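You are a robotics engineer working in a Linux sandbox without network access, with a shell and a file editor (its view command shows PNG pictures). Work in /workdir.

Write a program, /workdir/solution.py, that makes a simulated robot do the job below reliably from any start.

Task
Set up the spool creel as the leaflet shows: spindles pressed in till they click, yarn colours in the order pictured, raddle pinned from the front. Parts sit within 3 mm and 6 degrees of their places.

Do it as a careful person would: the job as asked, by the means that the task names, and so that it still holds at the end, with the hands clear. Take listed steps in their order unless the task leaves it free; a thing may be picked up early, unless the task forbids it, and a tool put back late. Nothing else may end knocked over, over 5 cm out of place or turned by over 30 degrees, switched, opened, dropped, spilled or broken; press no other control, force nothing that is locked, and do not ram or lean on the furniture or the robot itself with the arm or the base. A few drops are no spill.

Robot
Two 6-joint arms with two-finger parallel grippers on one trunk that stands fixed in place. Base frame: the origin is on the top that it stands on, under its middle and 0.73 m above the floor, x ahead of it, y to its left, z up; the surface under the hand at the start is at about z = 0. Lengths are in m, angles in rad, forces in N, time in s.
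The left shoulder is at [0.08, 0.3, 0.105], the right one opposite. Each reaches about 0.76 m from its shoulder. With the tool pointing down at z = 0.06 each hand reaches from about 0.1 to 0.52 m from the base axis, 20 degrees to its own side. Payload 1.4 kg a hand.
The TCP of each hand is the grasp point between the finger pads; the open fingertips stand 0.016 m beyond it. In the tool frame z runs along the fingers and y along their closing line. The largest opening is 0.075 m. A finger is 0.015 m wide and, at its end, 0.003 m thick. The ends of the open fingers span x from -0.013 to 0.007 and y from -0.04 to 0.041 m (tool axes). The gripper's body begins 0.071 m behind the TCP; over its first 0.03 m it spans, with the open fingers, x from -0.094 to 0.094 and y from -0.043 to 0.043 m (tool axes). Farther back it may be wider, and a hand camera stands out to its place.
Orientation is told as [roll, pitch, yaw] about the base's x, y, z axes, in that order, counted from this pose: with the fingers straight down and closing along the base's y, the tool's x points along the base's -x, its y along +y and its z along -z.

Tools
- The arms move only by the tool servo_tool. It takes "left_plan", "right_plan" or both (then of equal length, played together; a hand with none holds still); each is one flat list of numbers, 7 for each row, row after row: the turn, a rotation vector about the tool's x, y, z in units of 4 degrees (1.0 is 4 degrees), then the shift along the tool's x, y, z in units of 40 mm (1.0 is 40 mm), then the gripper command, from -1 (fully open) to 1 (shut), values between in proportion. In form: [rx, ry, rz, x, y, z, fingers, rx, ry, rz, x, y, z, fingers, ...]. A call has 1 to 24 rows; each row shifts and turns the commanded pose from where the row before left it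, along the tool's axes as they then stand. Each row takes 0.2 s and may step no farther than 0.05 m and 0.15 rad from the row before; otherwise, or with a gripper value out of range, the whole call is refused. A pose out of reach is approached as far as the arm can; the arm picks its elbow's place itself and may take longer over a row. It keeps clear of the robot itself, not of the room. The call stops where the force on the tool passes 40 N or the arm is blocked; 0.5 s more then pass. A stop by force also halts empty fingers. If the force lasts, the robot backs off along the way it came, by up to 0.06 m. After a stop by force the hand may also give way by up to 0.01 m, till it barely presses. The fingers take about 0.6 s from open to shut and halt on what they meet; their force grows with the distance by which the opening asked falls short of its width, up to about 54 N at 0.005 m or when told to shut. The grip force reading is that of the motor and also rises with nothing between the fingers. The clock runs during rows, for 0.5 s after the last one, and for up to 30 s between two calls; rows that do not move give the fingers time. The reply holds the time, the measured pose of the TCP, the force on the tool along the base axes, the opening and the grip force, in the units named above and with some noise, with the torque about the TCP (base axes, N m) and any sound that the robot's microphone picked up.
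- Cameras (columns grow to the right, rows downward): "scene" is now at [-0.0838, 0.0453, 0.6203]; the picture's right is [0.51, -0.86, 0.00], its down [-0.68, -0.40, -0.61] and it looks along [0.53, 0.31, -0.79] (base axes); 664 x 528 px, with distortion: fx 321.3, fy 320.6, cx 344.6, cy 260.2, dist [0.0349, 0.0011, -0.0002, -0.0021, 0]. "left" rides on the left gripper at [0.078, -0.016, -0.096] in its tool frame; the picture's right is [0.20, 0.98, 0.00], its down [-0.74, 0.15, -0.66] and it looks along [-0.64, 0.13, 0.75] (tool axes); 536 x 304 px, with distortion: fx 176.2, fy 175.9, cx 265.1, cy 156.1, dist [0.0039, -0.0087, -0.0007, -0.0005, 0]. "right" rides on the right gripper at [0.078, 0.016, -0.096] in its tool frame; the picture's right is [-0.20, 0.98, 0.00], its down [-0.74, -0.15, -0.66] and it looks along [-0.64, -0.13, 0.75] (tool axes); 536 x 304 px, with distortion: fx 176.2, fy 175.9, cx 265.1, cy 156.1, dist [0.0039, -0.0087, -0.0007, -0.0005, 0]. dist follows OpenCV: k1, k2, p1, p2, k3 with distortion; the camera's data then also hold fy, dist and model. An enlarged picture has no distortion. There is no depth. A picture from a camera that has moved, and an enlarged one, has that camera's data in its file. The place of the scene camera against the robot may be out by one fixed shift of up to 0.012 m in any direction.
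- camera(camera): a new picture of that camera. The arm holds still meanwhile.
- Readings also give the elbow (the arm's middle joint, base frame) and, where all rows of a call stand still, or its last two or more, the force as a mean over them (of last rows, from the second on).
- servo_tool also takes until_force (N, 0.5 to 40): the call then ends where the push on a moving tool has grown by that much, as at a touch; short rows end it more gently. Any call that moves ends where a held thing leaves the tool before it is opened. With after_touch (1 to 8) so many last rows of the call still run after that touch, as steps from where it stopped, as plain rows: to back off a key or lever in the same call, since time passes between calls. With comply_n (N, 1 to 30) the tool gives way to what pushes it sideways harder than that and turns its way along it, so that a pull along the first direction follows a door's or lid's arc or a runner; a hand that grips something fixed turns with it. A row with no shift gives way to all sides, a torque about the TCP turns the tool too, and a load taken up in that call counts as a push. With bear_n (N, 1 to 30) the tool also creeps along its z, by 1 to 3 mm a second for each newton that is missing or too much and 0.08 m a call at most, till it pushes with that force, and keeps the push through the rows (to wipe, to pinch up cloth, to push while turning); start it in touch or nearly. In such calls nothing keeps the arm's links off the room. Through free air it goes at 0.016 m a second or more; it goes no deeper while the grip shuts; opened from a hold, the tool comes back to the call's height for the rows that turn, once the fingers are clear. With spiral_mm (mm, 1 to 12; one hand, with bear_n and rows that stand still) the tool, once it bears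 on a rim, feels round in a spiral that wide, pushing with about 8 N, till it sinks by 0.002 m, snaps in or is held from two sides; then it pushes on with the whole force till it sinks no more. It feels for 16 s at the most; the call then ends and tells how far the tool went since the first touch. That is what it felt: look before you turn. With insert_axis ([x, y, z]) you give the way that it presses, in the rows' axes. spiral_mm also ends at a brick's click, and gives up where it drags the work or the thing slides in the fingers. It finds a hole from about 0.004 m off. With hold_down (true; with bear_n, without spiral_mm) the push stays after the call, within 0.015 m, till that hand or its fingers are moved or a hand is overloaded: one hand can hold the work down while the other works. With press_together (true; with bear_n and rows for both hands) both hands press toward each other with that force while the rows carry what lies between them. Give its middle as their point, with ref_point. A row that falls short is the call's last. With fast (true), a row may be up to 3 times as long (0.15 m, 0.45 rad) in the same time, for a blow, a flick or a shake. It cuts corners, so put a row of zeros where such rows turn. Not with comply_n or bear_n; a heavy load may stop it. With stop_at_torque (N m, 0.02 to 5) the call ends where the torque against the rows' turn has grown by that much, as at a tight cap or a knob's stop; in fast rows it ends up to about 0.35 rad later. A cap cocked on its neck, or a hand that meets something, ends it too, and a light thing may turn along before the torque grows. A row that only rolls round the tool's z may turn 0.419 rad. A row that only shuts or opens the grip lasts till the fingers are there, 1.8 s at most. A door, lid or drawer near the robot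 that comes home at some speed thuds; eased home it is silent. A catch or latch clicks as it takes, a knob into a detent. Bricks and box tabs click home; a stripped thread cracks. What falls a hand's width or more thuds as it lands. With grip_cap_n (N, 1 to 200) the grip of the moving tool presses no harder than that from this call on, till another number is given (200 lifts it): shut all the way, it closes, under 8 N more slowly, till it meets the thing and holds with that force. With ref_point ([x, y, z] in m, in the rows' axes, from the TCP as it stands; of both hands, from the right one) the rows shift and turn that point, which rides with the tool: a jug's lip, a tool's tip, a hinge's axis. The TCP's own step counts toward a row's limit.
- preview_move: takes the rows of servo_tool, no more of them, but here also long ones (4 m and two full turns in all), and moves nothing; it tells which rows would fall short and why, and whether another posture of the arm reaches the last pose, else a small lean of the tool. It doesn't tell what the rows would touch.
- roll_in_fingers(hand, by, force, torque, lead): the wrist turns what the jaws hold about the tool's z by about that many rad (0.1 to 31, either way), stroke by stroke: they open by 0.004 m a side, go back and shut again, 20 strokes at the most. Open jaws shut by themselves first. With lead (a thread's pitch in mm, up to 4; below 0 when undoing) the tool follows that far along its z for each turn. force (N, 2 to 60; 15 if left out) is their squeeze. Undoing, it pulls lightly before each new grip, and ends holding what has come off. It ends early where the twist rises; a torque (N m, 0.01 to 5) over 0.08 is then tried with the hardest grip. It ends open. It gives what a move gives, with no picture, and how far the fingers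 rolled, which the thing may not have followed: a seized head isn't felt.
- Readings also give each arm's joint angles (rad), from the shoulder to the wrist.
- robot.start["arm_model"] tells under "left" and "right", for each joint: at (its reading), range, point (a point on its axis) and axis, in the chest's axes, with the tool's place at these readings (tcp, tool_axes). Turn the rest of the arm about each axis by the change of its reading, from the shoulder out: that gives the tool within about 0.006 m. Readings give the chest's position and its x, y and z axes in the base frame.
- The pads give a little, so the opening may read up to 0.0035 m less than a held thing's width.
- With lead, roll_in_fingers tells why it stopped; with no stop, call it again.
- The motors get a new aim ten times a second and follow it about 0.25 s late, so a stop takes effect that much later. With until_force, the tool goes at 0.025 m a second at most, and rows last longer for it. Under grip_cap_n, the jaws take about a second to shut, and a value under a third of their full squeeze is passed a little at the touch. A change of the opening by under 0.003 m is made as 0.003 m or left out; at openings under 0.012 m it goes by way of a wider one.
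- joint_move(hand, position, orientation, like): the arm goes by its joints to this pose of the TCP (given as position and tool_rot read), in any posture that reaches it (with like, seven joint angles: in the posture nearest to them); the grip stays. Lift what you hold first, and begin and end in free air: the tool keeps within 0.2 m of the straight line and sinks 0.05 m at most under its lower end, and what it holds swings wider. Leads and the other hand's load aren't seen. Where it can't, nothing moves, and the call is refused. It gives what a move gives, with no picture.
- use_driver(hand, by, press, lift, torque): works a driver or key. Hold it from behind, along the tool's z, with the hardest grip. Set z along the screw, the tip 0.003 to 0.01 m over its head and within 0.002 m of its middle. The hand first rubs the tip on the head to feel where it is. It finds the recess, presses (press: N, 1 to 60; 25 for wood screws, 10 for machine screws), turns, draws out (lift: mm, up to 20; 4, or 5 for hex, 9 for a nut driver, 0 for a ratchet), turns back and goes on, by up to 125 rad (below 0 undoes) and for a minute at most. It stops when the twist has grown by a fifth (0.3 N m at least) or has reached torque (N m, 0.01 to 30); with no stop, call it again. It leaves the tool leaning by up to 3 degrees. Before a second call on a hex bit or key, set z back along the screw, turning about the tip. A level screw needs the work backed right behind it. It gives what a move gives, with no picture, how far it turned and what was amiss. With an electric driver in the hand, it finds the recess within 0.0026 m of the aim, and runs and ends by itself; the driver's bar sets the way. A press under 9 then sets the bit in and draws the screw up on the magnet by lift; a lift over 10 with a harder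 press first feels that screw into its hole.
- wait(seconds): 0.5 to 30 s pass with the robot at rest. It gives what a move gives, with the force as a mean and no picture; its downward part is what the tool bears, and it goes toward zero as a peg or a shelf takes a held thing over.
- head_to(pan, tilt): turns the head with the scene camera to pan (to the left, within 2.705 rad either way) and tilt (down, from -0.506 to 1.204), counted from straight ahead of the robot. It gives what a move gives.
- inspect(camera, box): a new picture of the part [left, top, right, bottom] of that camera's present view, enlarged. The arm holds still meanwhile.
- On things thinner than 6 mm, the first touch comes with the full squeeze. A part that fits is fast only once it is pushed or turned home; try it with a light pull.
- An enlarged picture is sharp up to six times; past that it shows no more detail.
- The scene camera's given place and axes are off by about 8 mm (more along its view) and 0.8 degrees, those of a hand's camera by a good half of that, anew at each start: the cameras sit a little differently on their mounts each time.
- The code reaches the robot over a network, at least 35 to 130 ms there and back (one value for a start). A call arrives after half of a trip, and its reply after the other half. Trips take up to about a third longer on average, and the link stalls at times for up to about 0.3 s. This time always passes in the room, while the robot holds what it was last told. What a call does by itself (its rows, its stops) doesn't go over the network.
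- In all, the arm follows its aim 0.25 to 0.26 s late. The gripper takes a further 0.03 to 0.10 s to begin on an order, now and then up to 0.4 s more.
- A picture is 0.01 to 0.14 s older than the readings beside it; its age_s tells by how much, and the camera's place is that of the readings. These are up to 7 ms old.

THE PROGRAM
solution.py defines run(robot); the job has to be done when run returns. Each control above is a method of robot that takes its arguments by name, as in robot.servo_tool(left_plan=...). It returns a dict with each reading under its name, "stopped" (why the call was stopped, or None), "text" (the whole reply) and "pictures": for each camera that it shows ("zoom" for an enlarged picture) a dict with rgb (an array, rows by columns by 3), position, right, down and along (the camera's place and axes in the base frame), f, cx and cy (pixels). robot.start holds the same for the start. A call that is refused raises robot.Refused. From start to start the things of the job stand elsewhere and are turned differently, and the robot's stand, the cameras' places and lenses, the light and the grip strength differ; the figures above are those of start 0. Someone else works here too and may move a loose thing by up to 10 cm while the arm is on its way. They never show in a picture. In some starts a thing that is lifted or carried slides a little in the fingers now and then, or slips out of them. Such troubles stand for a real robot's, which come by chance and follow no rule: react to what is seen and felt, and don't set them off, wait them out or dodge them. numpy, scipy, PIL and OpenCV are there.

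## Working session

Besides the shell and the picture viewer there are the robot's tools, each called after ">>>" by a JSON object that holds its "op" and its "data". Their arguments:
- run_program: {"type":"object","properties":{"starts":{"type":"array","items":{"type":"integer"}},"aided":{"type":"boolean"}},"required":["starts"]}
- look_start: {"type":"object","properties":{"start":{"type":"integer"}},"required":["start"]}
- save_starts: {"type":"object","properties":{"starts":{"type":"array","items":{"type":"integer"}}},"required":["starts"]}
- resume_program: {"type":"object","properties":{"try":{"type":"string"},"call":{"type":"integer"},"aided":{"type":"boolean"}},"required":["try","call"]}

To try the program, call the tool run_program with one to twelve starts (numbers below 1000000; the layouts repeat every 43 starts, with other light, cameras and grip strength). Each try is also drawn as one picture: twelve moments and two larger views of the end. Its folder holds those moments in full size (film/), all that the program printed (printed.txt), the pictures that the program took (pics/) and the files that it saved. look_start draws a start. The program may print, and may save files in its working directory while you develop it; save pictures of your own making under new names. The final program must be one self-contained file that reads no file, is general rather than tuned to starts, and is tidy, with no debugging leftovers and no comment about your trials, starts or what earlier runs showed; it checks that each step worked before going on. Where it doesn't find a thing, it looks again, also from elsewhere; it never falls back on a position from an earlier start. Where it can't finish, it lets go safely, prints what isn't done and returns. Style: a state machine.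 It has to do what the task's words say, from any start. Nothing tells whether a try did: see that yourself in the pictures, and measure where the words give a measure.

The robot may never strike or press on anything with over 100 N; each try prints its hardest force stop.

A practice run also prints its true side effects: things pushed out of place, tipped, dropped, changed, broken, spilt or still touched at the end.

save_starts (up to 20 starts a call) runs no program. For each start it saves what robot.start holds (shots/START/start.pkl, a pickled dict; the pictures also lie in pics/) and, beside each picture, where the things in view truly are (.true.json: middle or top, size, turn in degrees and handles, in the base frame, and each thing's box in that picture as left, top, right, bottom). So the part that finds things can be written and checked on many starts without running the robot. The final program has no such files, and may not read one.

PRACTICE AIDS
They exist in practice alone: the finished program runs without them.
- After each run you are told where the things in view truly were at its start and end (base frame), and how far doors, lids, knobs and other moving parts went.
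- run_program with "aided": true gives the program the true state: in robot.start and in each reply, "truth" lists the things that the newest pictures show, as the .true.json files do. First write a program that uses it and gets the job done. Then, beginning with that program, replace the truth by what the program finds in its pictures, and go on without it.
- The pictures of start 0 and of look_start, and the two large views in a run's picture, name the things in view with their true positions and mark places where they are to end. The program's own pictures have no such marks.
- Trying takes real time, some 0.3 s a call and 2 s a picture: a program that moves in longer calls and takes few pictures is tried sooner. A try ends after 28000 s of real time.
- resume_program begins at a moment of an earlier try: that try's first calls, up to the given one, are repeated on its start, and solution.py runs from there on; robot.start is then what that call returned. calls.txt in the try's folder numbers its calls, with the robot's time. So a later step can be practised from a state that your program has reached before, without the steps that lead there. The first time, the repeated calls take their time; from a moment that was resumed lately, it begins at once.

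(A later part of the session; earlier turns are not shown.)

```bash
cd /workdir; cat > kin.py <<'EOF'
import numpy as np
from scipy.spatial.transform import Rotation as Rot
R0=np.diag([-1.,1,-1])
def rodr(a,t):
    K=np.array([[0,-a[2],a[1]],[a[2],0,-a[0]],[-a[1],a[0],0]])
    return np.eye(3)+np.sin(t)*K+(1-np.cos(t))*K@K
class Arm:
    def __init__(s,start,side):
        m=start['arm_model'][side]; I=[0,1,3,4,5,6]
        s.at=np.array(m['at'])[I]; s.rng=np.array(m['range'])[I]
        c=np.array(start['chest position'])
        s.pt=np.array(m['point'])[I]+c; ax=np.array(m['axis'])[I]; s.ax=ax/np.linalg.norm(ax,axis=1)[:,None]
        s.tcp=np.array(m['tcp'])+c
        u,_,vt=np.linalg.svd(np.array(m['tool_axes']).T); s.R=u@vt
    def fk(s,q,full=False):
        R=np.eye(3); t=np.zeros(3); P=[];A=[]
        for i in range(6):
            P.append(R@s.pt[i]+t); A.append(R@s.ax[i])
            Ri=rodr(s.ax[i],q[i]-s.at[i])
            t=t+R@(s.pt[i]-Ri@s.pt[i]); R=R@Ri
        p=R@s.tcp+t; Rt=R@s.R
        return (p,Rt,np.array(P),np.array(A)) if full else (p,Rt)
    def ik(s,p,R,q0=None,n=60):
        q=s.at.copy() if q0 is None else np.array(q0,float)
        for _ in range(n):
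            pp,RR,P,A=s.fk(q,True)
            e=np.r_[p-pp,0.3*Rot.from_matrix(R@RR.T).as_rotvec()]
            if np.linalg.norm(e)<1e-5: break
            J=np.vstack([np.cross(A,pp-P).T,0.3*A.T])
            dq=np.linalg.solve(J.T@J+1e-5*np.eye(6),J.T@e)
            dq*=min(1,0.4/np.abs(dq).max())
            q=np.clip(q+dq,s.rng[:,0],s.rng[:,1])
        return q,np.linalg.norm(e)
EOF
python3 -c "
from kin import *
import pickle
d=pickle.load(open('shots/0/start.pkl','rb'))
a=Arm(d,'left')
print(a.fk([0.003, 0.443, 1.155, 1.496, 1.564, 0.012]))
np.set_printoptions(precision=3,suppress=True,linewidth=150)
print(a.fk([0,0,np.pi/2,0,np.pi/2,0],True))
for tilt in [-15,0,10,20,30,45,60,90]:
  print('tilt outward',tilt)
  for r in np.arange(0.1,0.8,0.05):
    ok=[]
    for z in np.arange(0.0,0.55,0.01):
        R=rodr(np.array([0,1.,0]),-np.radians(tilt))@R0
        q,e=a.ik(np.array([0.06+r,0.3,z]),R)
        if e<1e-3: ok.append(z)
    print('  r %.2f'%r, ('%.2f-%.2f'%(min(ok),max(ok))) if ok else None,end=';')
  print()
"
cat > solution.py <<'EOF'
import numpy as np, pickle
def run(robot):
    r=robot.servo_tool(left_plan=[0,-1,0,0,0,-0.3,-1]*3)
    r=robot.servo_tool(left_plan=[0,0,-1.2,0.45,0.8,-0.1,-1]*10)
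    print(r['text'])
    r=robot.camera(camera='scene')
    r=robot.inspect(camera='scene',box=[300,70,500,250])
    print(r['text'], {k:(v if k!='rgb' else v.shape) for k,v in r['pictures']['zoom'].items()})
    for b in [[310,75,410,165],[390,90,490,190],[300,140,400,230],[380,160,480,250],[220,190,420,330],[380,220,540,390]]:
        r=robot.inspect(camera='scene',box=b)
        print(r['t'],{k:(v if k!='rgb' else v.shape) for k,v in r['pictures']['zoom'].items()})
EOF
```

```text
(array([0.40742322, 0.29735199, 0.15488216]), array([[-0.99882355, -0.00868013,  0.04770917],
       [-0.00902518,  0.99993462, -0.00702176],
       [-0.0476451 , -0.00744408, -0.99883659]]))
(array([0.565, 0.3  , 0.385]), array([[ 0.,  0.,  1.],
       [ 0.,  1., -0.],
       [-1.,  0.,  0.]]), array([[0.06 , 0.3  , 0.064],
       [0.08 , 0.3  , 0.105],
       [0.08 , 0.3  , 0.369],
       [0.325, 0.3  , 0.429],
       [0.399, 0.3  , 0.469],
       [0.434, 0.3  , 0.429]]), array([[ 0.,  0., -1.],
       [-0.,  1.,  0.],
       [-0.,  1., -0.],
       [-0.,  1., -0.],
       [-0., -0.,  1.],
       [-1.,  0., -0.]]))
tilt outward -15
  r 0.10 0.00-0.12;  r 0.15 0.00-0.13;  r 0.20 0.00-0.13;  r 0.25 0.00-0.12;  r 0.30 0.00-0.09;  r 0.35 0.00-0.06;  r 0.40 None;  r 0.45 None;  r 0.50 None;  r 0.55 None;  r 0.60 None;  r 0.65 None;  r 0.70 None;  r 0.75 None;
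tilt outward 0
  r 0.10 0.00-0.15;  r 0.15 0.00-0.17;  r 0.20 0.00-0.17;  r 0.25 0.00-0.17;  r 0.30 0.00-0.16;  r 0.35 0.00-0.14;  r 0.40 0.00-0.11;  r 0.45 0.00-0.05;  r 0.50 None;  r 0.55 None;  r 0.60 None;  r 0.65 None;  r 0.70 None;  r 0.75 None;
tilt outward 10
  r 0.10 0.00-0.17;  r 0.15 0.00-0.19;  r 0.20 0.00-0.21;  r 0.25 0.00-0.21;  r 0.30 0.00-0.21;  r 0.35 0.00-0.20;  r 0.40 0.00-0.17;  r 0.45 0.00-0.13;  r 0.50 0.00-0.04;  r 0.55 None;  r 0.60 None;  r 0.65 None;  r 0.70 None;  r 0.75 None;
tilt outward 20
  r 0.10 0.00-0.19;  r 0.15 0.00-0.23;  r 0.20 0.00-0.25;  r 0.25 0.00-0.26;  r 0.30 0.00-0.26;  r 0.35 0.00-0.25;  r 0.40 0.00-0.23;  r 0.45 0.00-0.19;  r 0.50 0.00-0.13;  r 0.55 0.00-0.03;  r 0.60 None;  r 0.65 None;  r 0.70 None;  r 0.75 None;
tilt outward 30
  r 0.10 0.00-0.22;  r 0.15 0.00-0.26;  r 0.20 0.00-0.29;  r 0.25 0.00-0.30;  r 0.30 0.00-0.30;  r 0.35 0.00-0.30;  r 0.40 0.00-0.28;  r 0.45 0.00-0.25;  r 0.50 0.00-0.20;  r 0.55 0.00-0.13;  r 0.60 0.00-0.01;  r 0.65 None;  r 0.70 None;  r 0.75 None;
tilt outward 45
  r 0.10 0.06-0.29;  r 0.15 0.00-0.33;  r 0.20 0.00-0.36;  r 0.25 0.00-0.37;  r 0.30 0.00-0.37;  r 0.35 0.00-0.37;  r 0.40 0.00-0.35;  r 0.45 0.00-0.33;  r 0.50 0.00-0.29;  r 0.55 0.00-0.24;  r 0.60 0.00-0.17;  r 0.65 0.00-0.06;  r 0.70 None;  r 0.75 None;
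tilt outward 60
  r 0.10 0.16-0.37;  r 0.15 0.10-0.41;  r 0.20 0.04-0.43;  r 0.25 0.02-0.44;  r 0.30 0.00-0.45;  r 0.35 0.00-0.44;  r 0.40 0.00-0.42;  r 0.45 0.00-0.40;  r 0.50 0.00-0.37;  r 0.55 0.00-0.33;  r 0.60 0.00-0.28;  r 0.65 0.00-0.21;  r 0.70 0.00-0.10;  r 0.75 None;
tilt outward 90
  r 0.10 0.30-0.54;  r 0.15 0.27-0.54;  r 0.20 0.22-0.54;  r 0.25 0.15-0.54;  r 0.30 0.14-0.54;  r 0.35 0.09-0.54;  r 0.40 0.08-0.54;  r 0.45 0.06-0.54;  r 0.50 0.02-0.51;  r 0.55 0.00-0.48;  r 0.60 0.00-0.45;  r 0.65 0.00-0.40;  r 0.70 0.00-0.33;  r 0.75 0.00-0.22;
```

>>> {"op": "run_program", "data": {"starts": [0], "aided": true}}

```text
start 0: the program crashed; ended at 4 s after 5 calls; force stops 0; side effects: none; picture: runs/006_start0/film.png
truly, at the start (base frame, m): blue warp spool middle [0.327, 0.695, 0.034], turned -92.0 degrees; orange warp spool middle [0.136, 0.556, 0.034], turned -98.0 degrees; cream warp spool middle [0.49, 0.687, 0.034], turned -93.0 degrees; green warp spool middle [0.102, 0.663, 0.034], turned 119.0 degrees; yellow warp spool middle [0.268, 0.574, 0.034], turned -91.0 degrees; red warp spool middle [0.506, 0.609, 0.034], turned 124.0 degrees; forked post middle [0.45, -0.089, 0.043], turned 79.0 degrees; forked post middle [0.247, -0.087, 0.043], turned 136.0 degrees; raddle middle [0.458, 0.36, 0.027], turned -90.0 degrees; locking pin middle [0.246, 0.007, 0.028], turned -90.0 degrees; locking pin middle [0.246, -0.047, 0.028], turned -90.0 degrees; spool spindle middle [0.363, 0.13, 0.057], turned -90.0 degrees; spool spindle middle [0.363, 0.06, 0.057], turned -90.0 degrees; spool spindle middle [0.363, -0.01, 0.057], turned -90.0 degrees; spool spindle middle [0.433, 0.13, 0.057], turned -90.0 degrees; spool spindle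 middle [0.433, 0.06, 0.057], turned -90.0 degrees
truly, at the end (base frame, m): blue warp spool middle [0.327, 0.695, 0.034], turned -92.0 degrees; orange warp spool middle [0.136, 0.556, 0.034], turned -98.0 degrees; cream warp spool middle [0.49, 0.687, 0.034], turned -93.0 degrees; green warp spool middle [0.102, 0.663, 0.034], turned 119.0 degrees; yellow warp spool middle [0.268, 0.574, 0.034], turned -91.0 degrees; red warp spool middle [0.506, 0.609, 0.034], turned 124.0 degrees; forked post middle [0.45, -0.089, 0.043], turned 79.0 degrees; forked post middle [0.247, -0.087, 0.043], turned 136.0 degrees; raddle middle [0.458, 0.36, 0.027], turned -90.0 degrees; locking pin middle [0.246, 0.007, 0.028], turned -90.0 degrees; locking pin middle [0.246, -0.047, 0.028], turned -90.0 degrees; spool spindle middle [0.363, 0.13, 0.057], turned -90.0 degrees; spool spindle middle [0.363, 0.06, 0.057], turned -90.0 degrees; spool spindle middle [0.363, -0.01, 0.057], turned -90.0 degrees; spool spindle middle [0.433, 0.13, 0.057], turned -90.0 degrees; spool spindle middle [0.433, 0.06, 0.057], turned -90.0 degrees
t: 3.8
left_position: [0.1182, 0.5228, 0.1286]
left_tool_rot: [-0.152, -0.14, 0.878]
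left_contact_force: [0.5, -1.2, 1.0]
left_wrist_torque: [0.03, 0.01, 0.08]
left_opening: 0.0751
left_grasp_force: 0.0
left_joint angles: [-1.37, -0.059, 0.0, 1.859, 1.292, 1.37, -0.497]
left_elbow: [0.0609, 0.304, 0.3689]
right_position: [0.3993, -0.2962, 0.1305]
right_tool_rot: [0.009, -0.007, -0.007]
right_contact_force: [-1.0, -0.5, -0.6]
right_wrist_torque: [0.0, -0.04, -0.01]
right_opening: 0.0751
right_grasp_force: 0.3
right_joint angles: [0.005, 0.433, 0.0, 1.272, 1.429, 1.562, 0.014]
right_elbow: [0.1909, -0.299, 0.345]
left joints allow a turn about the tool's z of: [1.571, -2.793]
chest position: [0.0002, 0.0, 0.1051]
chest axes: [[1.0, 0.0, 0.0], [0.0, 1.0, 0.0], [0.0, 0.0, 1.0]]
head pan, tilt: [0.538, 0.913]
2.94 times; it has an f, cx and cy of its own {'position': array([-0.0839,  0.0453,  0.6203]), 'right': array([ 0.5119, -0.8591,  0.    ]), 'down': array([-0.6794, -0.4048, -0.6119]), 'along': array([ 0.5257,  0.3132, -0.7909]), 'f': 944.8, 'cx': 170.0, 'cy': 553.4, 'age_s': 0.027, 'rgb': (524, 664, 3)}
Traceback (most recent call last):
  File "solution.py", line 11, in run
    print(r['t'],{k:(v if k!='rgb' else v.shape) for k,v in r['pictures']['zoom'].items()})
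          ~^^^^^
KeyError: 't'
```

```bash
cd /workdir; cat > solution.py <<'EOF'
import numpy as np, pickle
def run(robot):
    r=robot.servo_tool(left_plan=[0,-1,0,0,0,-0.3,-1]*3)
    r=robot.servo_tool(left_plan=[0,0,-1.2,0.45,0.8,-0.1,-1]*10)
    r=robot.camera(camera='scene')
    print(r.keys())
    for b in [[300,70,500,250],[310,75,420,162],[380,90,490,177],[300,140,410,227],[380,160,490,247],[220,190,420,330],[380,220,540,390],[360,290,470,377],[290,180,400,267]]:
        r=robot.inspect(camera='scene',box=b)
        print(r.keys(), r['text'],{k:(v if k!='rgb' else v.shape) for k,v in r['pictures']['zoom'].items() if k in('f','rgb','cx','cy')})
    r=robot.inspect(camera='left',box=[100,0,436,304])
    print(r['text'],{k:(v if k!='rgb' else v.shape) for k,v in r['pictures']['zoom'].items()})
    r=robot.inspect(camera='left',box=[0,0,536,304])
    print(r['text'],{k:(v if k!='rgb' else v.shape) for k,v in r['pictures']['zoom'].items()})
    r=robot.wait(seconds=0.5)
    print(r['t'])
EOF
```

```text
(no output)
```

>>> {"op": "run_program", "data": {"starts": [0]}}

```text
start 0: the program ran to its end; ended at 5 s after 15 calls; force stops 0; side effects: none; picture: runs/007_start0/film.png
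truly, at the start (base frame, m): blue warp spool middle [0.327, 0.695, 0.034], turned -92.0 degrees; orange warp spool middle [0.136, 0.556, 0.034], turned -98.0 degrees; cream warp spool middle [0.49, 0.687, 0.034], turned -93.0 degrees; green warp spool middle [0.102, 0.663, 0.034], turned 119.0 degrees; yellow warp spool middle [0.268, 0.574, 0.034], turned -91.0 degrees; red warp spool middle [0.506, 0.609, 0.034], turned 124.0 degrees; forked post middle [0.45, -0.089, 0.043], turned 79.0 degrees; forked post middle [0.247, -0.087, 0.043], turned 136.0 degrees; raddle middle [0.458, 0.36, 0.027], turned -90.0 degrees; locking pin middle [0.246, 0.007, 0.028], turned -90.0 degrees; locking pin middle [0.246, -0.047, 0.028], turned -90.0 degrees; spool spindle middle [0.363, 0.13, 0.057], turned -90.0 degrees; spool spindle middle [0.363, 0.06, 0.057], turned -90.0 degrees; spool spindle middle [0.363, -0.01, 0.057], turned -90.0 degrees; spool spindle middle [0.433, 0.13, 0.057], turned -90.0 degrees; spool spindle middle [0.433, 0.06, 0.057], turned -90.0 degrees
truly, at the end (base frame, m): blue warp spool middle [0.327, 0.695, 0.034], turned -92.0 degrees; orange warp spool middle [0.136, 0.556, 0.034], turned -98.0 degrees; cream warp spool middle [0.49, 0.687, 0.034], turned -93.0 degrees; green warp spool middle [0.102, 0.663, 0.034], turned 119.0 degrees; yellow warp spool middle [0.268, 0.574, 0.034], turned -91.0 degrees; red warp spool middle [0.506, 0.609, 0.034], turned 124.0 degrees; forked post middle [0.45, -0.089, 0.043], turned 79.0 degrees; forked post middle [0.247, -0.087, 0.043], turned 136.0 degrees; raddle middle [0.458, 0.36, 0.027], turned -90.0 degrees; locking pin middle [0.246, 0.007, 0.028], turned -90.0 degrees; locking pin middle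 [0.246, -0.047, 0.028], turned -90.0 degrees; spool spindle middle [0.363, 0.13, 0.057], turned -90.0 degrees; spool spindle middle [0.363, 0.06, 0.057], turned -90.0 degrees; spool spindle middle [0.363, -0.01, 0.057], turned -90.0 degrees; spool spindle middle [0.433, 0.13, 0.057], turned -90.0 degrees; spool spindle middle [0.433, 0.06, 0.057], turned -90.0 degrees
dict_keys(['stopped', 'text', 'taken', 'pictures'])
dict_keys(['stopped', 'text', '2.94 times; it has an f, cx and cy of its own', 'pictures']) 2.94 times; it has an f, cx and cy of its own {'f': 944.8, 'cx': 170.0, 'cy': 553.4, 'rgb': (524, 664, 3)}
dict_keys(['stopped', 'text', '6.06 times; it has an f, cx and cy of its own', 'pictures']) 6.06 times; it has an f, cx and cy of its own {'f': 1947.2, 'cx': 208.4, 'cy': 1114.6, 'rgb': (524, 664, 3)}
dict_keys(['stopped', 'text', '6.08 times; it has an f, cx and cy of its own', 'pictures']) 6.08 times; it has an f, cx and cy of its own {'f': 1952.7, 'cx': -214.5, 'cy': 1026.4, 'rgb': (524, 664, 3)}
dict_keys(['stopped', 'text', '6.04 times; it has an f, cx and cy of its own', 'pictures']) 6.04 times; it has an f, cx and cy of its own {'f': 1939.9, 'cx': 268.8, 'cy': 723.8, 'rgb': (524, 664, 3)}
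dict_keys(['stopped', 'text', '6.02 times; it has an f, cx and cy of its own', 'pictures']) 6.02 times; it has an f, cx and cy of its own {'f': 1934.5, 'cx': -210.4, 'cy': 602.7, 'rgb': (524, 664, 3)}
dict_keys(['stopped', 'text', '3.34 times; it has an f, cx and cy of its own', 'pictures']) 3.34 times; it has an f, cx and cy of its own {'f': 1071.6, 'cx': 412.4, 'cy': 262.2, 'rgb': (524, 664, 3)}
dict_keys(['stopped', 'text', '3.08 times; it has an f, cx and cy of its own', 'pictures']) 3.08 times; it has an f, cx and cy of its own {'f': 991.2, 'cx': -21.2, 'cy': 124.2, 'rgb': (524, 664, 3)}
dict_keys(['stopped', 'text', '6.03 times; it has an f, cx and cy of its own', 'pictures']) 6.03 times; it has an f, cx and cy of its own {'f': 1938.1, 'cx': -91.8, 'cy': -179.8, 'rgb': (524, 664, 3)}
dict_keys(['stopped', 'text', '6.02 times; it has an f, cx and cy of its own', 'pictures']) 6.02 times; it has an f, cx and cy of its own {'f': 1934.5, 'cx': 329.2, 'cy': 482.6, 'rgb': (524, 664, 3)}
0.98 times; it has an f, cx and cy of its own {'position': array([0.0593, 0.4527, 0.2144]), 'right': array([-0.856 ,  0.484 , -0.1815]), 'down': array([0.2192, 0.6581, 0.7203]), 'along': array([ 0.468 ,  0.5768, -0.6694]), 'f': 173.5, 'cx': 264.5, 'cy': 157.0, 'age_s': 0.027, 'rgb': (306, 536, 3)}
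0.86 times; it has an f, cx and cy of its own {'position': array([0.0593, 0.4527, 0.2144]), 'right': array([-0.856 ,  0.484 , -0.1815]), 'down': array([0.2193, 0.6581, 0.7203]), 'along': array([ 0.4681,  0.5768, -0.6694]), 'f': 152.3, 'cx': 259.2, 'cy': 157.7, 'age_s': 0.043, 'rgb': (306, 536, 3)}
5.4
```

```bash
cd /workdir; ls -la runs/007_start0 runs/007_start0/pics; cat runs/007_start0/calls.txt; python3 -c "
import cv2,numpy as np,glob
f=sorted(glob.glob('runs/007_start0/pics/*zoom*.png'))
print(f)
ims=[cv2.imread(x) for x in f]
cv2.imwrite('view/a.png',np.vstack([np.hstack(ims[1:3]),np.hstack(ims[3:5])]))
cv2.imwrite('view/b.png',np.vstack([np.hstack(ims[5:7]),np.hstack(ims[7:9])]))
"
```

```text
runs/007_start0:
total 976
drwxr-xr-x 4 agent agent   4096 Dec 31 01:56 .
drwxr-xr-x 6 agent agent   4096 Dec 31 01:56 ..
-rw-r--r-- 1 agent agent    248 Jan  1  1970 calls.txt
drwxr-xr-x 2 agent agent   4096 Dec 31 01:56 film
-rw-r--r-- 1 agent agent 967002 Jan  1  1970 film.png
drwxr-xr-x 2 agent agent   4096 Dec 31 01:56 pics
-rw-r--r-- 1 agent agent   2457 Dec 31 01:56 printed.txt
-rw-r--r-- 1 agent agent    925 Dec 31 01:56 solution.py

runs/007_start0/pics:
total 7196
drwxr-xr-x 2 agent agent   4096 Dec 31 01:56 .
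drwxr-xr-x 4 agent agent   4096 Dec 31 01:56 ..
-rw-r--r-- 1 agent agent    279 Jan  1  1970 000_left.json
-rw-r--r-- 1 agent agent 225404 Jan  1  1970 000_left.png
-rw-r--r-- 1 agent agent    278 Jan  1  1970 000_right.json
-rw-r--r-- 1 agent agent 244409 Jan  1  1970 000_right.png
-rw-r--r-- 1 agent agent    277 Jan  1  1970 000_scene.json
-rw-r--r-- 1 agent agent 578019 Jan  1  1970 000_scene.png
-rw-r--r-- 1 agent agent    278 Jan  1  1970 003_scene.json
-rw-r--r-- 1 agent agent 584166 Jan  1  1970 003_scene.png
-rw-r--r-- 1 agent agent    199 Jan  1  1970 004_zoom.json
-rw-r--r-- 1 agent agent 611733 Jan  1  1970 004_zoom.png
-rw-r--r-- 1 agent agent    201 Jan  1  1970 005_zoom.json
-rw-r--r-- 1 agent agent 587404 Jan  1  1970 005_zoom.png
-rw-r--r-- 1 agent agent    202 Jan  1  1970 006_zoom.json
-rw-r--r-- 1 agent agent 579045 Jan  1  1970 006_zoom.png
-rw-r--r-- 1 agent agent    200 Jan  1  1970 007_zoom.json
-rw-r--r-- 1 agent agent 615093 Jan  1  1970 007_zoom.png
-rw-r--r-- 1 agent agent    200 Jan  1  1970 008_zoom.json
-rw-r--r-- 1 agent agent 577163 Jan  1  1970 008_zoom.png
-rw-r--r-- 1 agent agent    200 Jan  1  1970 009_zoom.json
-rw-r--r-- 1 agent agent 575141 Jan  1  1970 009_zoom.png
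-rw-r--r-- 1 agent agent    199 Jan  1  1970 010_zoom.json
-rw-r--r-- 1 agent agent 548085 Jan  1  1970 010_zoom.png
-rw-r--r-- 1 agent agent    201 Jan  1  1970 011_zoom.json
-rw-r--r-- 1 agent agent 506234 Jan  1  1970 011_zoom.png
-rw-r--r-- 1 agent agent    200 Jan  1  1970 012_zoom.json
-rw-r--r-- 1 agent agent 564958 Jan  1  1970 012_zoom.png
-rw-r--r-- 1 agent agent    196 Jan  1  1970 013_zoom.json
-rw-r--r-- 1 agent agent 233562 Jan  1  1970 013_zoom.png
-rw-r--r-- 1 agent agent    197 Jan  1  1970 014_zoom.json
-rw-r--r-- 1 agent agent 237133 Jan  1  1970 014_zoom.png
1 1.2 s servo_tool
2 3.8 s servo_tool
3 3.9 s camera
4 3.9 s inspect
5 4.0 s inspect
6 4.0 s inspect
7 4.0 s inspect
8 4.1 s inspect
9 4.2 s inspect
10 4.2 s inspect
11 4.2 s inspect
12 4.3 s inspect
13 4.3 s inspect
14 4.4 s inspect
15 5.4 s wait
['runs/007_start0/pics/004_zoom.png', 'runs/007_start0/pics/005_zoom.png', 'runs/007_start0/pics/006_zoom.png', 'runs/007_start0/pics/007_zoom.png', 'runs/007_start0/pics/008_zoom.png', 'runs/007_start0/pics/009_zoom.png', 'runs/007_start0/pics/010_zoom.png', 'runs/007_start0/pics/011_zoom.png', 'runs/007_start0/pics/012_zoom.png', 'runs/007_start0/pics/013_zoom.png', 'runs/007_start0/pics/014_zoom.png']
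```

View /workdir/view/a.png

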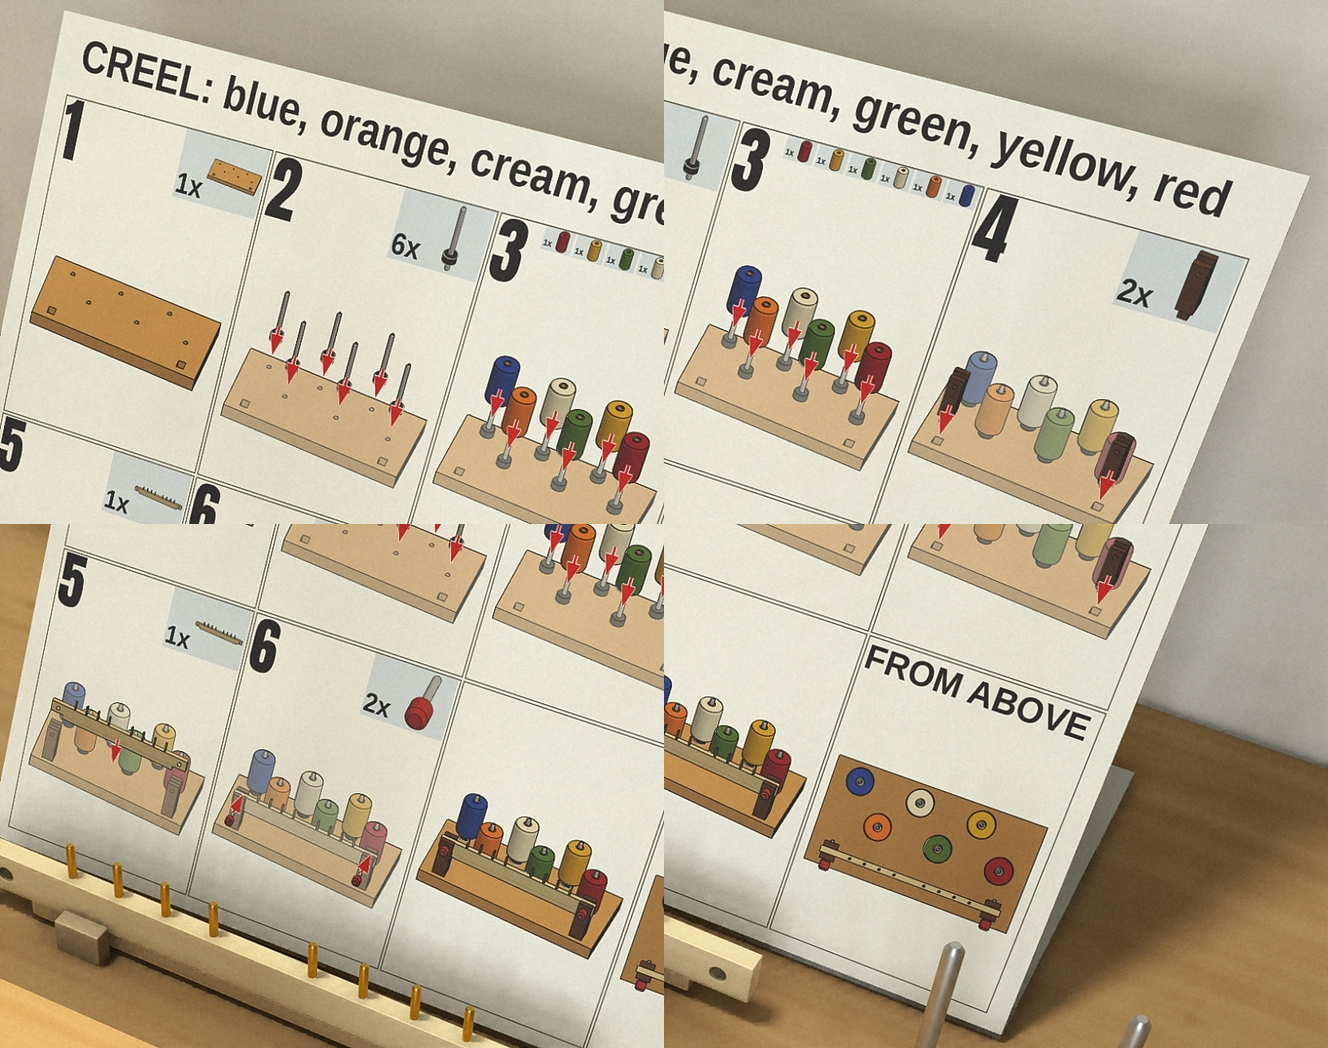

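View /workdir/view/b.png

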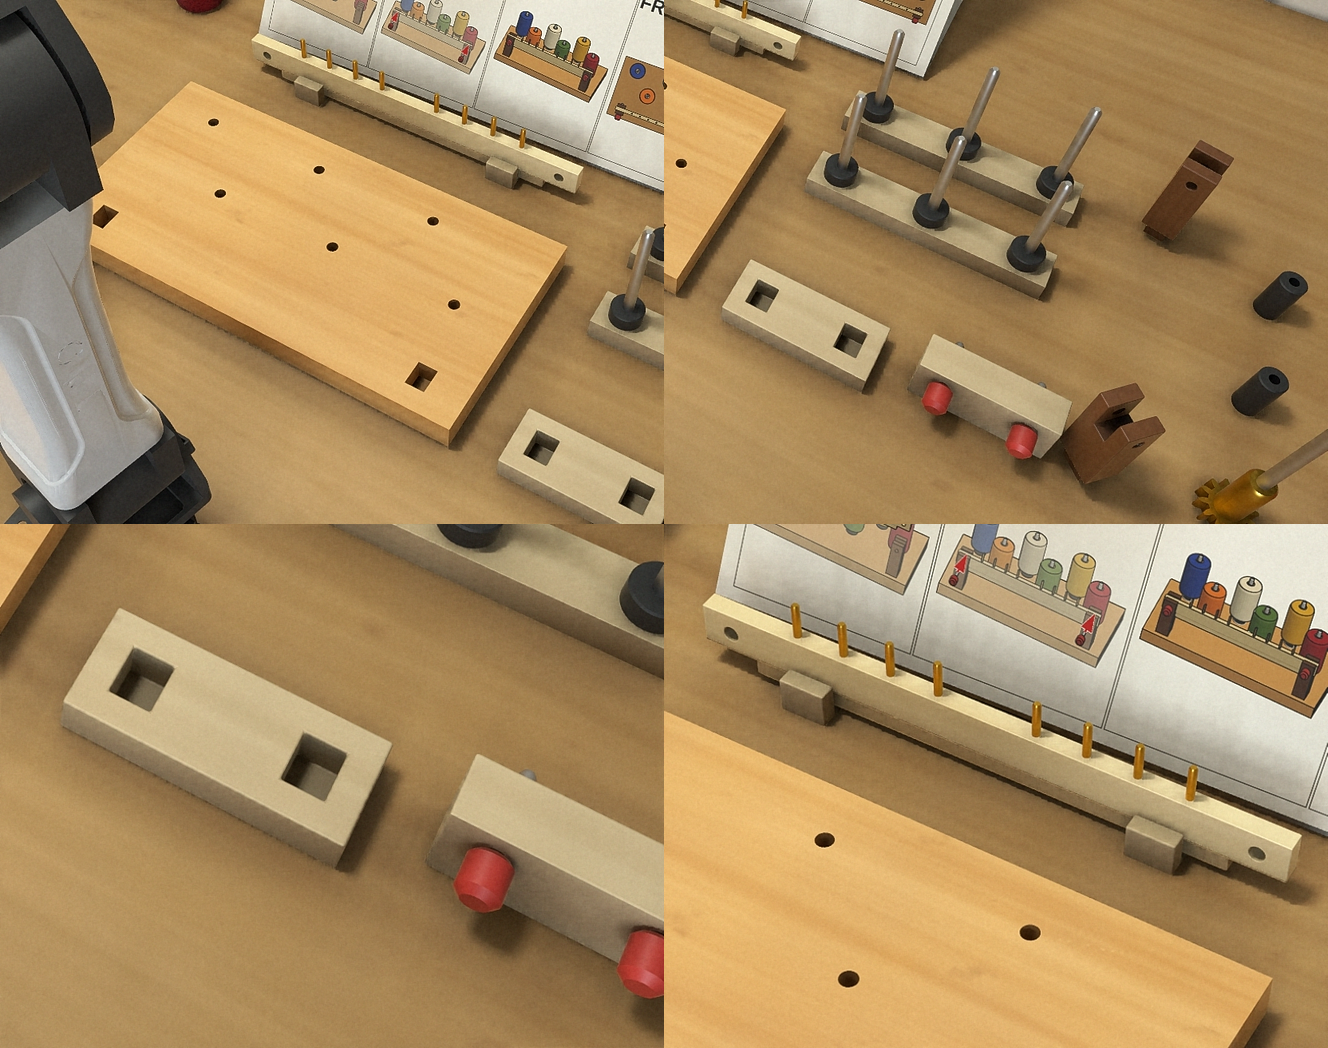

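View /workdir/runs/007_start0/film.png

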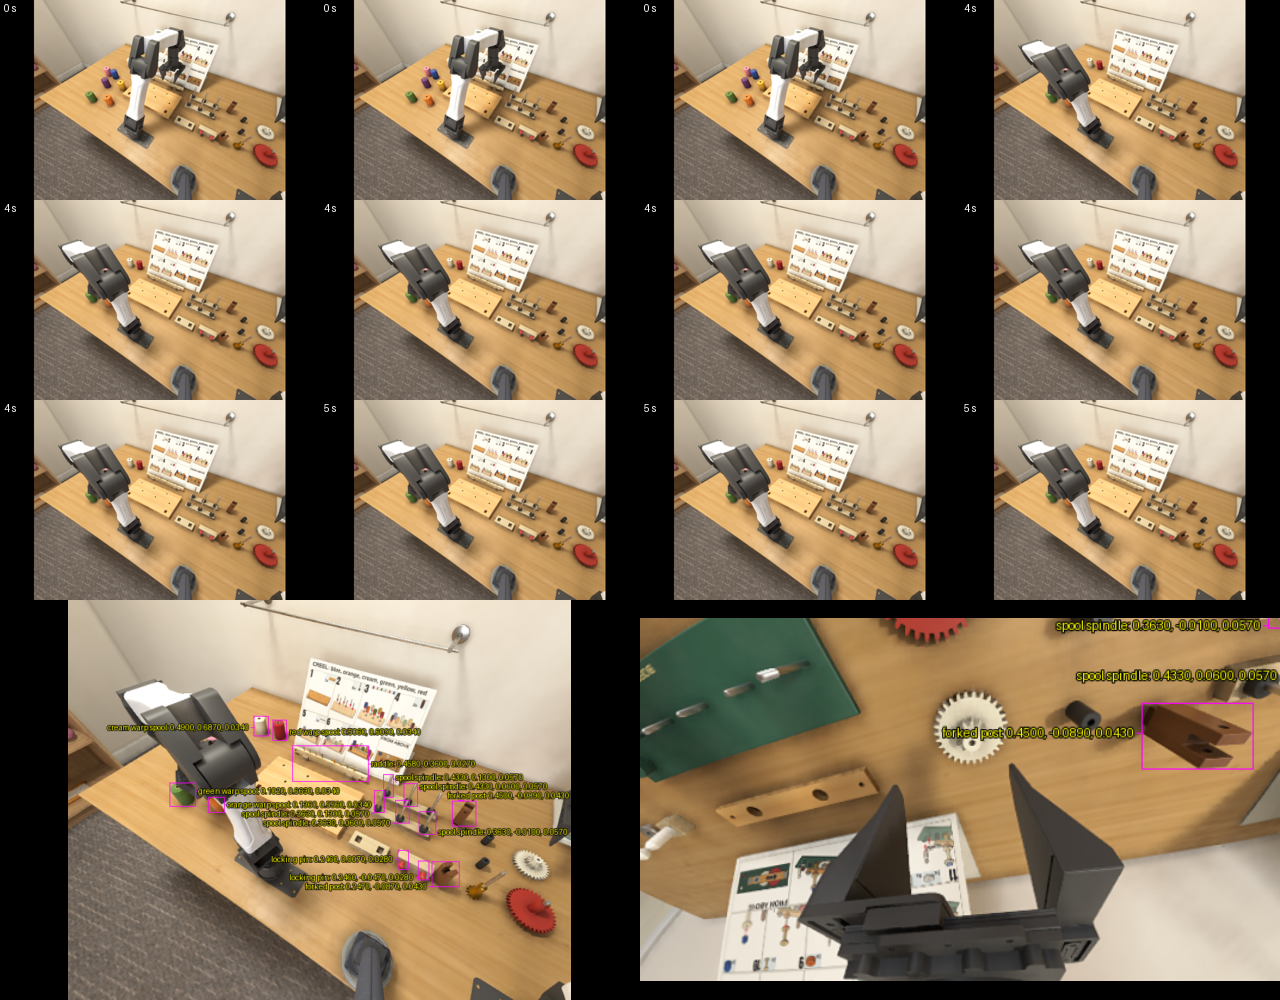

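```bash
cd /workdir; cat > dev0.py <<'EOF'
import pickle, time, os
np.set_printoptions(precision=4,suppress=True,linewidth=160)
def rot_of(rpy): return Rot.from_euler('xyz',rpy).as_matrix()@R0
def tool(yaw,tilt):
    return rodr(np.array([0,0,1.]),yaw)@rodr(np.array([0,1.,0]),-tilt)@R0
class H:
    def __init__(s,robot,side):
        s.robot=robot; s.side=side; s.arm=Arm(robot.start,side); s.upd(robot.start); s.cp,s.cR=s.p.copy(),s.R.copy(); s.g=-1; s.log=[]
    def upd(s,r):
        s.r=r; s.p=np.array(r[s.side+'_position']); s.R=rot_of(r[s.side+'_tool_rot']); s.q=np.array(r[s.side+'_joint angles'])[[0,1,3,4,5,6]]
    def go(s,p,R=None,n=None,hold=0,g=None,verbose=True,**kw):
        p=np.array(p,float); R=s.cR if R is None else R
        if g is not None: s.g=g
        rv=Rot.from_matrix(s.cR.T@R).as_rotvec()
        n=n or int(max(1,np.ceil(np.linalg.norm(p-s.cp)/0.03),np.ceil(np.linalg.norm(rv)/0.12)))
        rows=[]; Rk=s.cR
        for i in range(n):
            rows+=list(rv/n/np.radians(4))+list(Rk.T@(p-s.cp)/n/0.04)+[s.g]
            Rk=Rk@Rot.from_rotvec(rv/n).as_matrix()
        rows+=[0,0,0,0,0,0,s.g]*hold
        t=time.time()
        r=s.robot.servo_tool(**{s.side+'_plan':[float(x) for x in rows]},**kw)
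        s.upd(r); s.cp,s.cR=p,R
        if verbose: print('t %.1f real %.2f cmd'%(r['t'],time.time()-t),p,'err mm',(s.p-p)*1000,'deg',np.degrees(Rot.from_matrix(s.R@R.T).as_rotvec()).round(2),'F',r[s.side+'_contact_force'],r['stopped'],[k for k in r if 'reach' in k])
        return r
EOF
cat kin.py dev0.py > solution.py; cat >> solution.py <<'EOF'
def run(robot):
    print(os.getcwd(), os.path.exists('/workdir/kin.py'), os.cpu_count())
    L=H(robot,'left'); 
    for i in range(3): L.go(L.cp)
    L.go([0.30,0.30,0.14],tool(0,0))
    for i in range(2): L.go(L.cp)
    for ax in range(3):
        for d in [1,1,1,1,1,-1,-1,-1,-1,-1,-1,-1,-1,1,1,1]:
            e=np.zeros(3); e[ax]=d*0.002
            L.go(L.cp+e)
    L.go([0.30,0.05,0.18],tool(-0.6,0.3))
    t=time.time()
    robot.camera(camera='scene')
    robot.camera(camera='left')
    print('pics',time.time()-t)
    Rr=H(robot,'right'); Rr.go([0.28,-0.2,0.2],tool(1.0,0.7))
    robot.camera(camera='right')
    robot.inspect(camera='scene',box=[380,100,560,300])
    robot.inspect(camera='right',box=[150,20,400,200])
    print('pics',time.time()-t)
EOF
```

```text
(no output)
```

>>> {"op": "run_program", "data": {"starts": [0]}}

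```text
start 0: the program ran to its end; ended at 47 s after 61 calls; force stops 0; side effects: none; picture: runs/008_start0/film.png
truly, at the start (base frame, m): blue warp spool middle [0.327, 0.695, 0.034], turned -92.0 degrees; orange warp spool middle [0.136, 0.556, 0.034], turned -98.0 degrees; cream warp spool middle [0.49, 0.687, 0.034], turned -93.0 degrees; green warp spool middle [0.102, 0.663, 0.034], turned 119.0 degrees; yellow warp spool middle [0.268, 0.574, 0.034], turned -91.0 degrees; red warp spool middle [0.506, 0.609, 0.034], turned 124.0 degrees; forked post middle [0.45, -0.089, 0.043], turned 79.0 degrees; forked post middle [0.247, -0.087, 0.043], turned 136.0 degrees; raddle middle [0.458, 0.36, 0.027], turned -90.0 degrees; locking pin middle [0.246, 0.007, 0.028], turned -90.0 degrees; locking pin middle [0.246, -0.047, 0.028], turned -90.0 degrees; spool spindle middle [0.363, 0.13, 0.057], turned -90.0 degrees; spool spindle middle [0.363, 0.06, 0.057], turned -90.0 degrees; spool spindle middle [0.363, -0.01, 0.057], turned -90.0 degrees; spool spindle middle [0.433, 0.13, 0.057], turned -90.0 degrees; spool spindle middle [0.433, 0.06, 0.057], turned -90.0 degrees
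truly, at the end (base frame, m): blue warp spool middle [0.327, 0.695, 0.034], turned -92.0 degrees; orange warp spool middle [0.136, 0.556, 0.034], turned -98.0 degrees; cream warp spool middle [0.49, 0.687, 0.034], turned -93.0 degrees; green warp spool middle [0.102, 0.663, 0.034], turned 119.0 degrees; yellow warp spool middle [0.268, 0.574, 0.034], turned -91.0 degrees; red warp spool middle [0.506, 0.609, 0.034], turned 124.0 degrees; forked post middle [0.45, -0.089, 0.043], turned 79.0 degrees; forked post middle [0.247, -0.087, 0.043], turned 136.0 degrees; raddle middle [0.458, 0.36, 0.027], turned -90.0 degrees; locking pin middle [0.246, 0.007, 0.028], turned -90.0 degrees; locking pin middle [0.246, -0.047, 0.028], turned -90.0 degrees; spool spindle middle [0.363, 0.13, 0.057], turned -90.0 degrees; spool spindle middle [0.363, 0.06, 0.057], turned -90.0 degrees; spool spindle middle [0.363, -0.01, 0.057], turned -90.0 degrees; spool spindle middle [0.433, 0.13, 0.057], turned -90.0 degrees; spool spindle middle [0.433, 0.06, 0.057], turned -90.0 degrees
2.6] None []
t 27.7 real 0.36 cmd [0.3   0.296 0.14 ] err mm [-0.2 -1.7  0.3] deg [-0.29  0.   -0.29] F [-5.7, 0.2, -2.8] None []
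t 28.5 real 0.35 cmd [0.3   0.298 0.14 ] err mm [ 0.5 -2.5  0.4] deg [-0.34 -0.11 -0.11] F [-5.6, -1.6, -2.7] None []
t 29.2 real 0.36 cmd [0.3  0.3  0.14] err mm [ 0.8 -2.9  0.2] deg [-0.17 -0.06  0.17] F [-5.3, -0.6, -3.0] None []
t 30.0 real 0.35 cmd [0.3   0.3   0.142] err mm [ 1.5 -1.7 -0.6] deg [-0.17 -0.17  0.4 ] F [-2.7, -1.3, -3.5] None []
t 30.7 real 0.34 cmd [0.3   0.3   0.144] err mm [ 1.  -1.5 -1.5] deg [-0.17 -0.17  0.52] F [-3.4, -1.6, -4.6] None []
t 31.5 real 0.34 cmd [0.3   0.3   0.146] err mm [ 1.2 -1.9 -1.9] deg [-0.17 -0.17  0.4 ] F [-2.3, -0.4, -2.6] None []
t 32.2 real 0.56 cmd [0.3   0.3   0.148] err mm [ 1.5 -2.  -1.3] deg [-0.17 -0.29  0.4 ] F [-2.7, 0.3, -2.8] None []
t 33.0 real 0.35 cmd [0.3  0.3  0.15] err mm [ 1.6 -1.8 -1.6] deg [-0.17 -0.4   0.4 ] F [-4.5, -0.8, -3.7] None []
t 33.7 real 0.34 cmd [0.3   0.3   0.148] err mm [ 0.3 -2.2 -0.6] deg [-0.23 -0.06  0.29] F [3.2, -0.3, 1.9] None []
t 34.5 real 0.34 cmd [0.3   0.3   0.146] err mm [-1.8 -1.6 -1. ] deg [-0.17  0.4   0.4 ] F [7.2, -0.4, 2.0] None []
t 35.3 real 0.38 cmd [0.3   0.3   0.144] err mm [-0.6 -1.9 -0.1] deg [-0.17  0.17  0.4 ] F [3.5, -0.4, 2.8] None []
t 36.1 real 0.34 cmd [0.3   0.3   0.142] err mm [-1.4 -1.7 -0. ] deg [-0.17  0.29  0.4 ] F [5.0, -0.6, 2.5] None []
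t 36.8 real 0.36 cmd [0.3  0.3  0.14] err mm [-1.2 -1.2  0.4] deg [-0.17  0.29  0.52] F [4.3, -2.0, 3.4] None []
t 37.6 real 0.58 cmd [0.3   0.3   0.138] err mm [-1.5 -0.7 -0.1] deg [-0.23  0.4   0.52] F [5.1, -2.8, 1.8] None []
t 38.3 real 0.35 cmd [0.3   0.3   0.136] err mm [-1.  -1.3 -0.5] deg [-0.17  0.29  0.4 ] F [4.9, 0.0, 2.9] None []
t 39.1 real 0.34 cmd [0.3   0.3   0.134] err mm [-1.  -1.6 -0.4] deg [-0.17  0.17  0.29] F [3.6, 0.4, 1.6] None []
t 39.8 real 0.35 cmd [0.3   0.3   0.136] err mm [-0.4 -1.8 -1.3] deg [-0.17  0.11  0.29] F [-1.5, 0.5, -2.6] None []
t 40.6 real 0.34 cmd [0.3   0.3   0.138] err mm [ 0.7 -1.3 -1.8] deg [-0.23 -0.12  0.4 ] F [-1.3, -0.2, -4.1] None []
t 41.3 real 0.34 cmd [0.3  0.3  0.14] err mm [ 1.6 -1.2 -1. ] deg [-0.23 -0.29  0.4 ] F [-4.3, -0.2, -3.1] None []
t 43.7 real 1.07 cmd [0.3  0.05 0.18] err mm [-0.3  0.9 -1.1] deg [-0.26  0.59 -0.4 ] F [-4.1, 4.6, -3.7] None []
pics 1.0741510391235352
t 46.6 real 1.27 cmd [ 0.28 -0.2   0.2 ] err mm [-0.2 -1.5  0.1] deg [-0.52  0.87 -1.24] F [3.1, -2.1, 3.3] None []
pics 3.5004451274871826
```

```bash
cd /workdir; head -40 runs/008_start0/printed.txt | cut -c1-140; python3 -c "
import cv2,numpy as np,glob
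f=sorted(glob.glob('runs/008_start0/pics/0[1-9]*.png'))
print(f)
ims=[cv2.imread(x) for x in f]
def pad(i): 
    o=np.zeros((528,664,3),np.uint8); o[:i.shape[0],:i.shape[1]]=i; return o
ims=[pad(i) for i in ims]+[pad(ims[0][:1])]
cv2.imwrite('view/a.png',np.vstack([np.hstack(ims[0:3]),np.hstack(ims[3:6])]))
"
```

```text
/workdir/runs/008_start0 True 2
t 0.8 real 0.37 cmd [0.3992 0.2969 0.1131] err mm [ 0.  -0.2  0. ] deg [0. 0. 0.] F [0.4, 0.0, -0.3] None []
t 1.5 real 0.36 cmd [0.3992 0.2969 0.1131] err mm [ 0.  -0.2  0. ] deg [0. 0. 0.] F [0.5, -0.6, 0.0] None []
t 2.2 real 0.35 cmd [0.3992 0.2969 0.1131] err mm [ 0.  -0.1  0. ] deg [0. 0. 0.] F [-0.8, -0.7, 1.6] None []
t 3.6 real 0.63 cmd [0.3  0.3  0.14] err mm [ 2.5 -0.6 -0.7] deg [-0.29  0.17  0.57] F [4.3, -1.4, 2.2] None []
t 4.4 real 0.35 cmd [0.3  0.3  0.14] err mm [ 1.8 -0.5 -0.9] deg [-0.23  0.29  0.57] F [5.3, -1.3, 1.5] None []
t 5.1 real 0.35 cmd [0.3  0.3  0.14] err mm [ 1.8 -0.5 -0.9] deg [-0.23  0.29  0.57] F [5.1, -0.6, 1.7] None []
t 5.9 real 0.60 cmd [0.302 0.3   0.14 ] err mm [ 0.4 -0.6 -0.3] deg [-0.23  0.17  0.57] F [-3.1, -0.9, -3.1] None []
t 6.6 real 0.35 cmd [0.304 0.3   0.14 ] err mm [ 0.2 -1.  -0.3] deg [-0.23  0.11  0.52] F [-5.6, 0.9, -3.0] None []
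t 7.4 real 0.35 cmd [0.306 0.3   0.14 ] err mm [ 0.4 -1.1  0.4] deg [-0.23 -0.    0.52] F [-5.2, -0.9, -3.2] None []
t 8.1 real 0.36 cmd [0.308 0.3   0.14 ] err mm [ 1.4 -0.9  0.1] deg [-0.23 -0.    0.52] F [-6.4, -1.1, -3.1] None []
t 8.9 real 0.34 cmd [0.31 0.3  0.14] err mm [ 0.4 -0.7  0. ] deg [-0.23  0.11  0.63] F [-5.3, 0.0, -3.5] None []
t 9.6 real 0.36 cmd [0.308 0.3   0.14 ] err mm [ 2.1 -0.8 -0.4] deg [-0.17  0.23  0.52] F [4.9, 0.3, 1.9] None []
t 10.4 real 0.36 cmd [0.306 0.3   0.14 ] err mm [ 1.7 -1.3 -0.6] deg [-0.17  0.29  0.52] F [5.7, 0.1, 2.4] None []
t 11.1 real 0.57 cmd [0.304 0.3   0.14 ] err mm [ 1.7 -1.9  0.4] deg [-0.29  0.11  0.4 ] F [5.7, 0.4, 2.4] None []
t 11.9 real 0.37 cmd [0.302 0.3   0.14 ] err mm [ 1.6 -1.4  0.3] deg [-0.29  0.23  0.4 ] F [6.1, 0.4, 2.7] None []
t 12.7 real 0.34 cmd [0.3  0.3  0.14] err mm [ 1.5 -1.5  1. ] deg [-0.29 -0.    0.4 ] F [5.0, 0.2, 2.7] None []
t 13.4 real 0.35 cmd [0.298 0.3   0.14 ] err mm [ 0.2 -1.3  0.9] deg [-0.29  0.23  0.4 ] F [5.2, 0.5, 2.4] None []
t 14.2 real 0.35 cmd [0.296 0.3   0.14 ] err mm [-0.3 -1.2  0.6] deg [-0.29  0.23  0.4 ] F [5.5, 0.2, 1.8] None []
t 14.9 real 0.39 cmd [0.294 0.3   0.14 ] err mm [-0.1 -1.5  0.4] deg [-0.29  0.29  0.4 ] F [5.2, -0.3, 2.3] None []
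t 15.7 real 0.36 cmd [0.296 0.3   0.14 ] err mm [-2.1 -1.2  0.2] deg [-0.29  0.29  0.52] F [-4.6, -0.7, -2.6] None []
t 16.4 real 0.64 cmd [0.298 0.3   0.14 ] err mm [-1.3 -1.5  0.6] deg [-0.29  0.23  0.4 ] F [-5.6, 0.2, -2.8] None []
t 17.2 real 0.39 cmd [0.3  0.3  0.14] err mm [-1.9 -1.7  0.6] deg [-0.29  0.11  0.29] F [-4.7, -0.1, -3.3] None []
t 17.9 real 0.39 cmd [0.3   0.302 0.14 ] err mm [-1.6 -2.   0.2] deg [-0.17  0.11  0.52] F [-4.4, -1.5, -1.0] None []
t 18.7 real 0.40 cmd [0.3   0.304 0.14 ] err mm [-1.1 -1.6  0. ] deg [-0.17 -0.    0.63] F [1.5, -0.3, 2.1] None []
t 19.5 real 0.38 cmd [0.3   0.306 0.14 ] err mm [-1.  -1.8 -0.2] deg [-0.17  0.11  0.52] F [-5.9, -0.8, -3.1] None []
t 20.2 real 0.39 cmd [0.3   0.308 0.14 ] err mm [-0.9 -1.5  0. ] deg [-0.17 -0.    0.52] F [-3.5, -1.6, -2.1] None []
t 21.0 real 0.35 cmd [0.3  0.31 0.14] err mm [-1.  -2.6  0.1] deg [-0.17 -0.    0.52] F [-5.1, -2.4, -2.3] None []
t 21.7 real 0.56 cmd [0.3   0.308 0.14 ] err mm [-0.9 -0.9  0.2] deg [-0.17 -0.    0.29] F [-2.7, 0.4, -1.9] None []
t 22.5 real 0.35 cmd [0.3   0.306 0.14 ] err mm [-0.8 -0.3  0.3] deg [-0.23 -0.    0.11] F [-1.1, 1.2, 0.0] None []
t 23.2 real 0.35 cmd [0.3   0.304 0.14 ] err mm [-0.6 -0.3  0.2] deg [-0.23  0.   -0.29] F [-4.3, 0.9, -2.7] None []
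t 24.0 real 0.37 cmd [0.3   0.302 0.14 ] err mm [-0.7 -0.1  0.2] deg [-0.23  0.   -0.57] F [-5.1, 0.9, -2.5] None []
t 24.7 real 0.36 cmd [0.3  0.3  0.14] err mm [-0.6  0.1  0. ] deg [-0.23  0.   -0.52] F [-4.1, 2.0, -2.6] None []
t 25.5 real 0.35 cmd [0.3   0.298 0.14 ] err mm [-0.5  0.2 -0.1] deg [-0.29  0.   -0.52] F [-4.8, 1.7, -3.5] None []
t 26.2 real 0.35 cmd [0.3   0.296 0.14 ] err mm [-0.6 -0.2  0.6] deg [-0.29  0.   -0.52] F [-0.5, 0.1, 0.0] None []
t 27.0 real 0.57 cmd [0.3   0.294 0.14 ] err mm [-0.7 -0.2  0.4] deg [-0.29  0.   -0.57] F [-4.8, 1.3, -2.6] None []
t 27.7 real 0.36 cmd [0.3   0.296 0.14 ] err mm [-0.2 -1.7  0.3] deg [-0.29  0.   -0.29] F [-5.7, 0.2, -2.8] None []
t 28.5 real 0.35 cmd [0.3   0.298 0.14 ] err mm [ 0.5 -2.5  0.4] deg [-0.34 -0.11 -0.11] F [-5.6, -1.6, -2.7] None []
t 29.2 real 0.36 cmd [0.3  0.3  0.14] err mm [ 0.8 -2.9  0.2] deg [-0.17 -0.06  0.17] F [-5.3, -0.6, -3.0] None []
t 30.0 real 0.35 cmd [0.3   0.3   0.142] err mm [ 1.5 -1.7 -0.6] deg [-0.17 -0.17  0.4 ] F [-2.7, -1.3, -3.5] None []
['runs/008_start0/pics/064_scene.png', 'runs/008_start0/pics/065_left.png', 'runs/008_start0/pics/067_right.png', 'runs/008_start0/pics/068_zoom.png', 'runs/008_start0/pics/069_zoom.png']
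```

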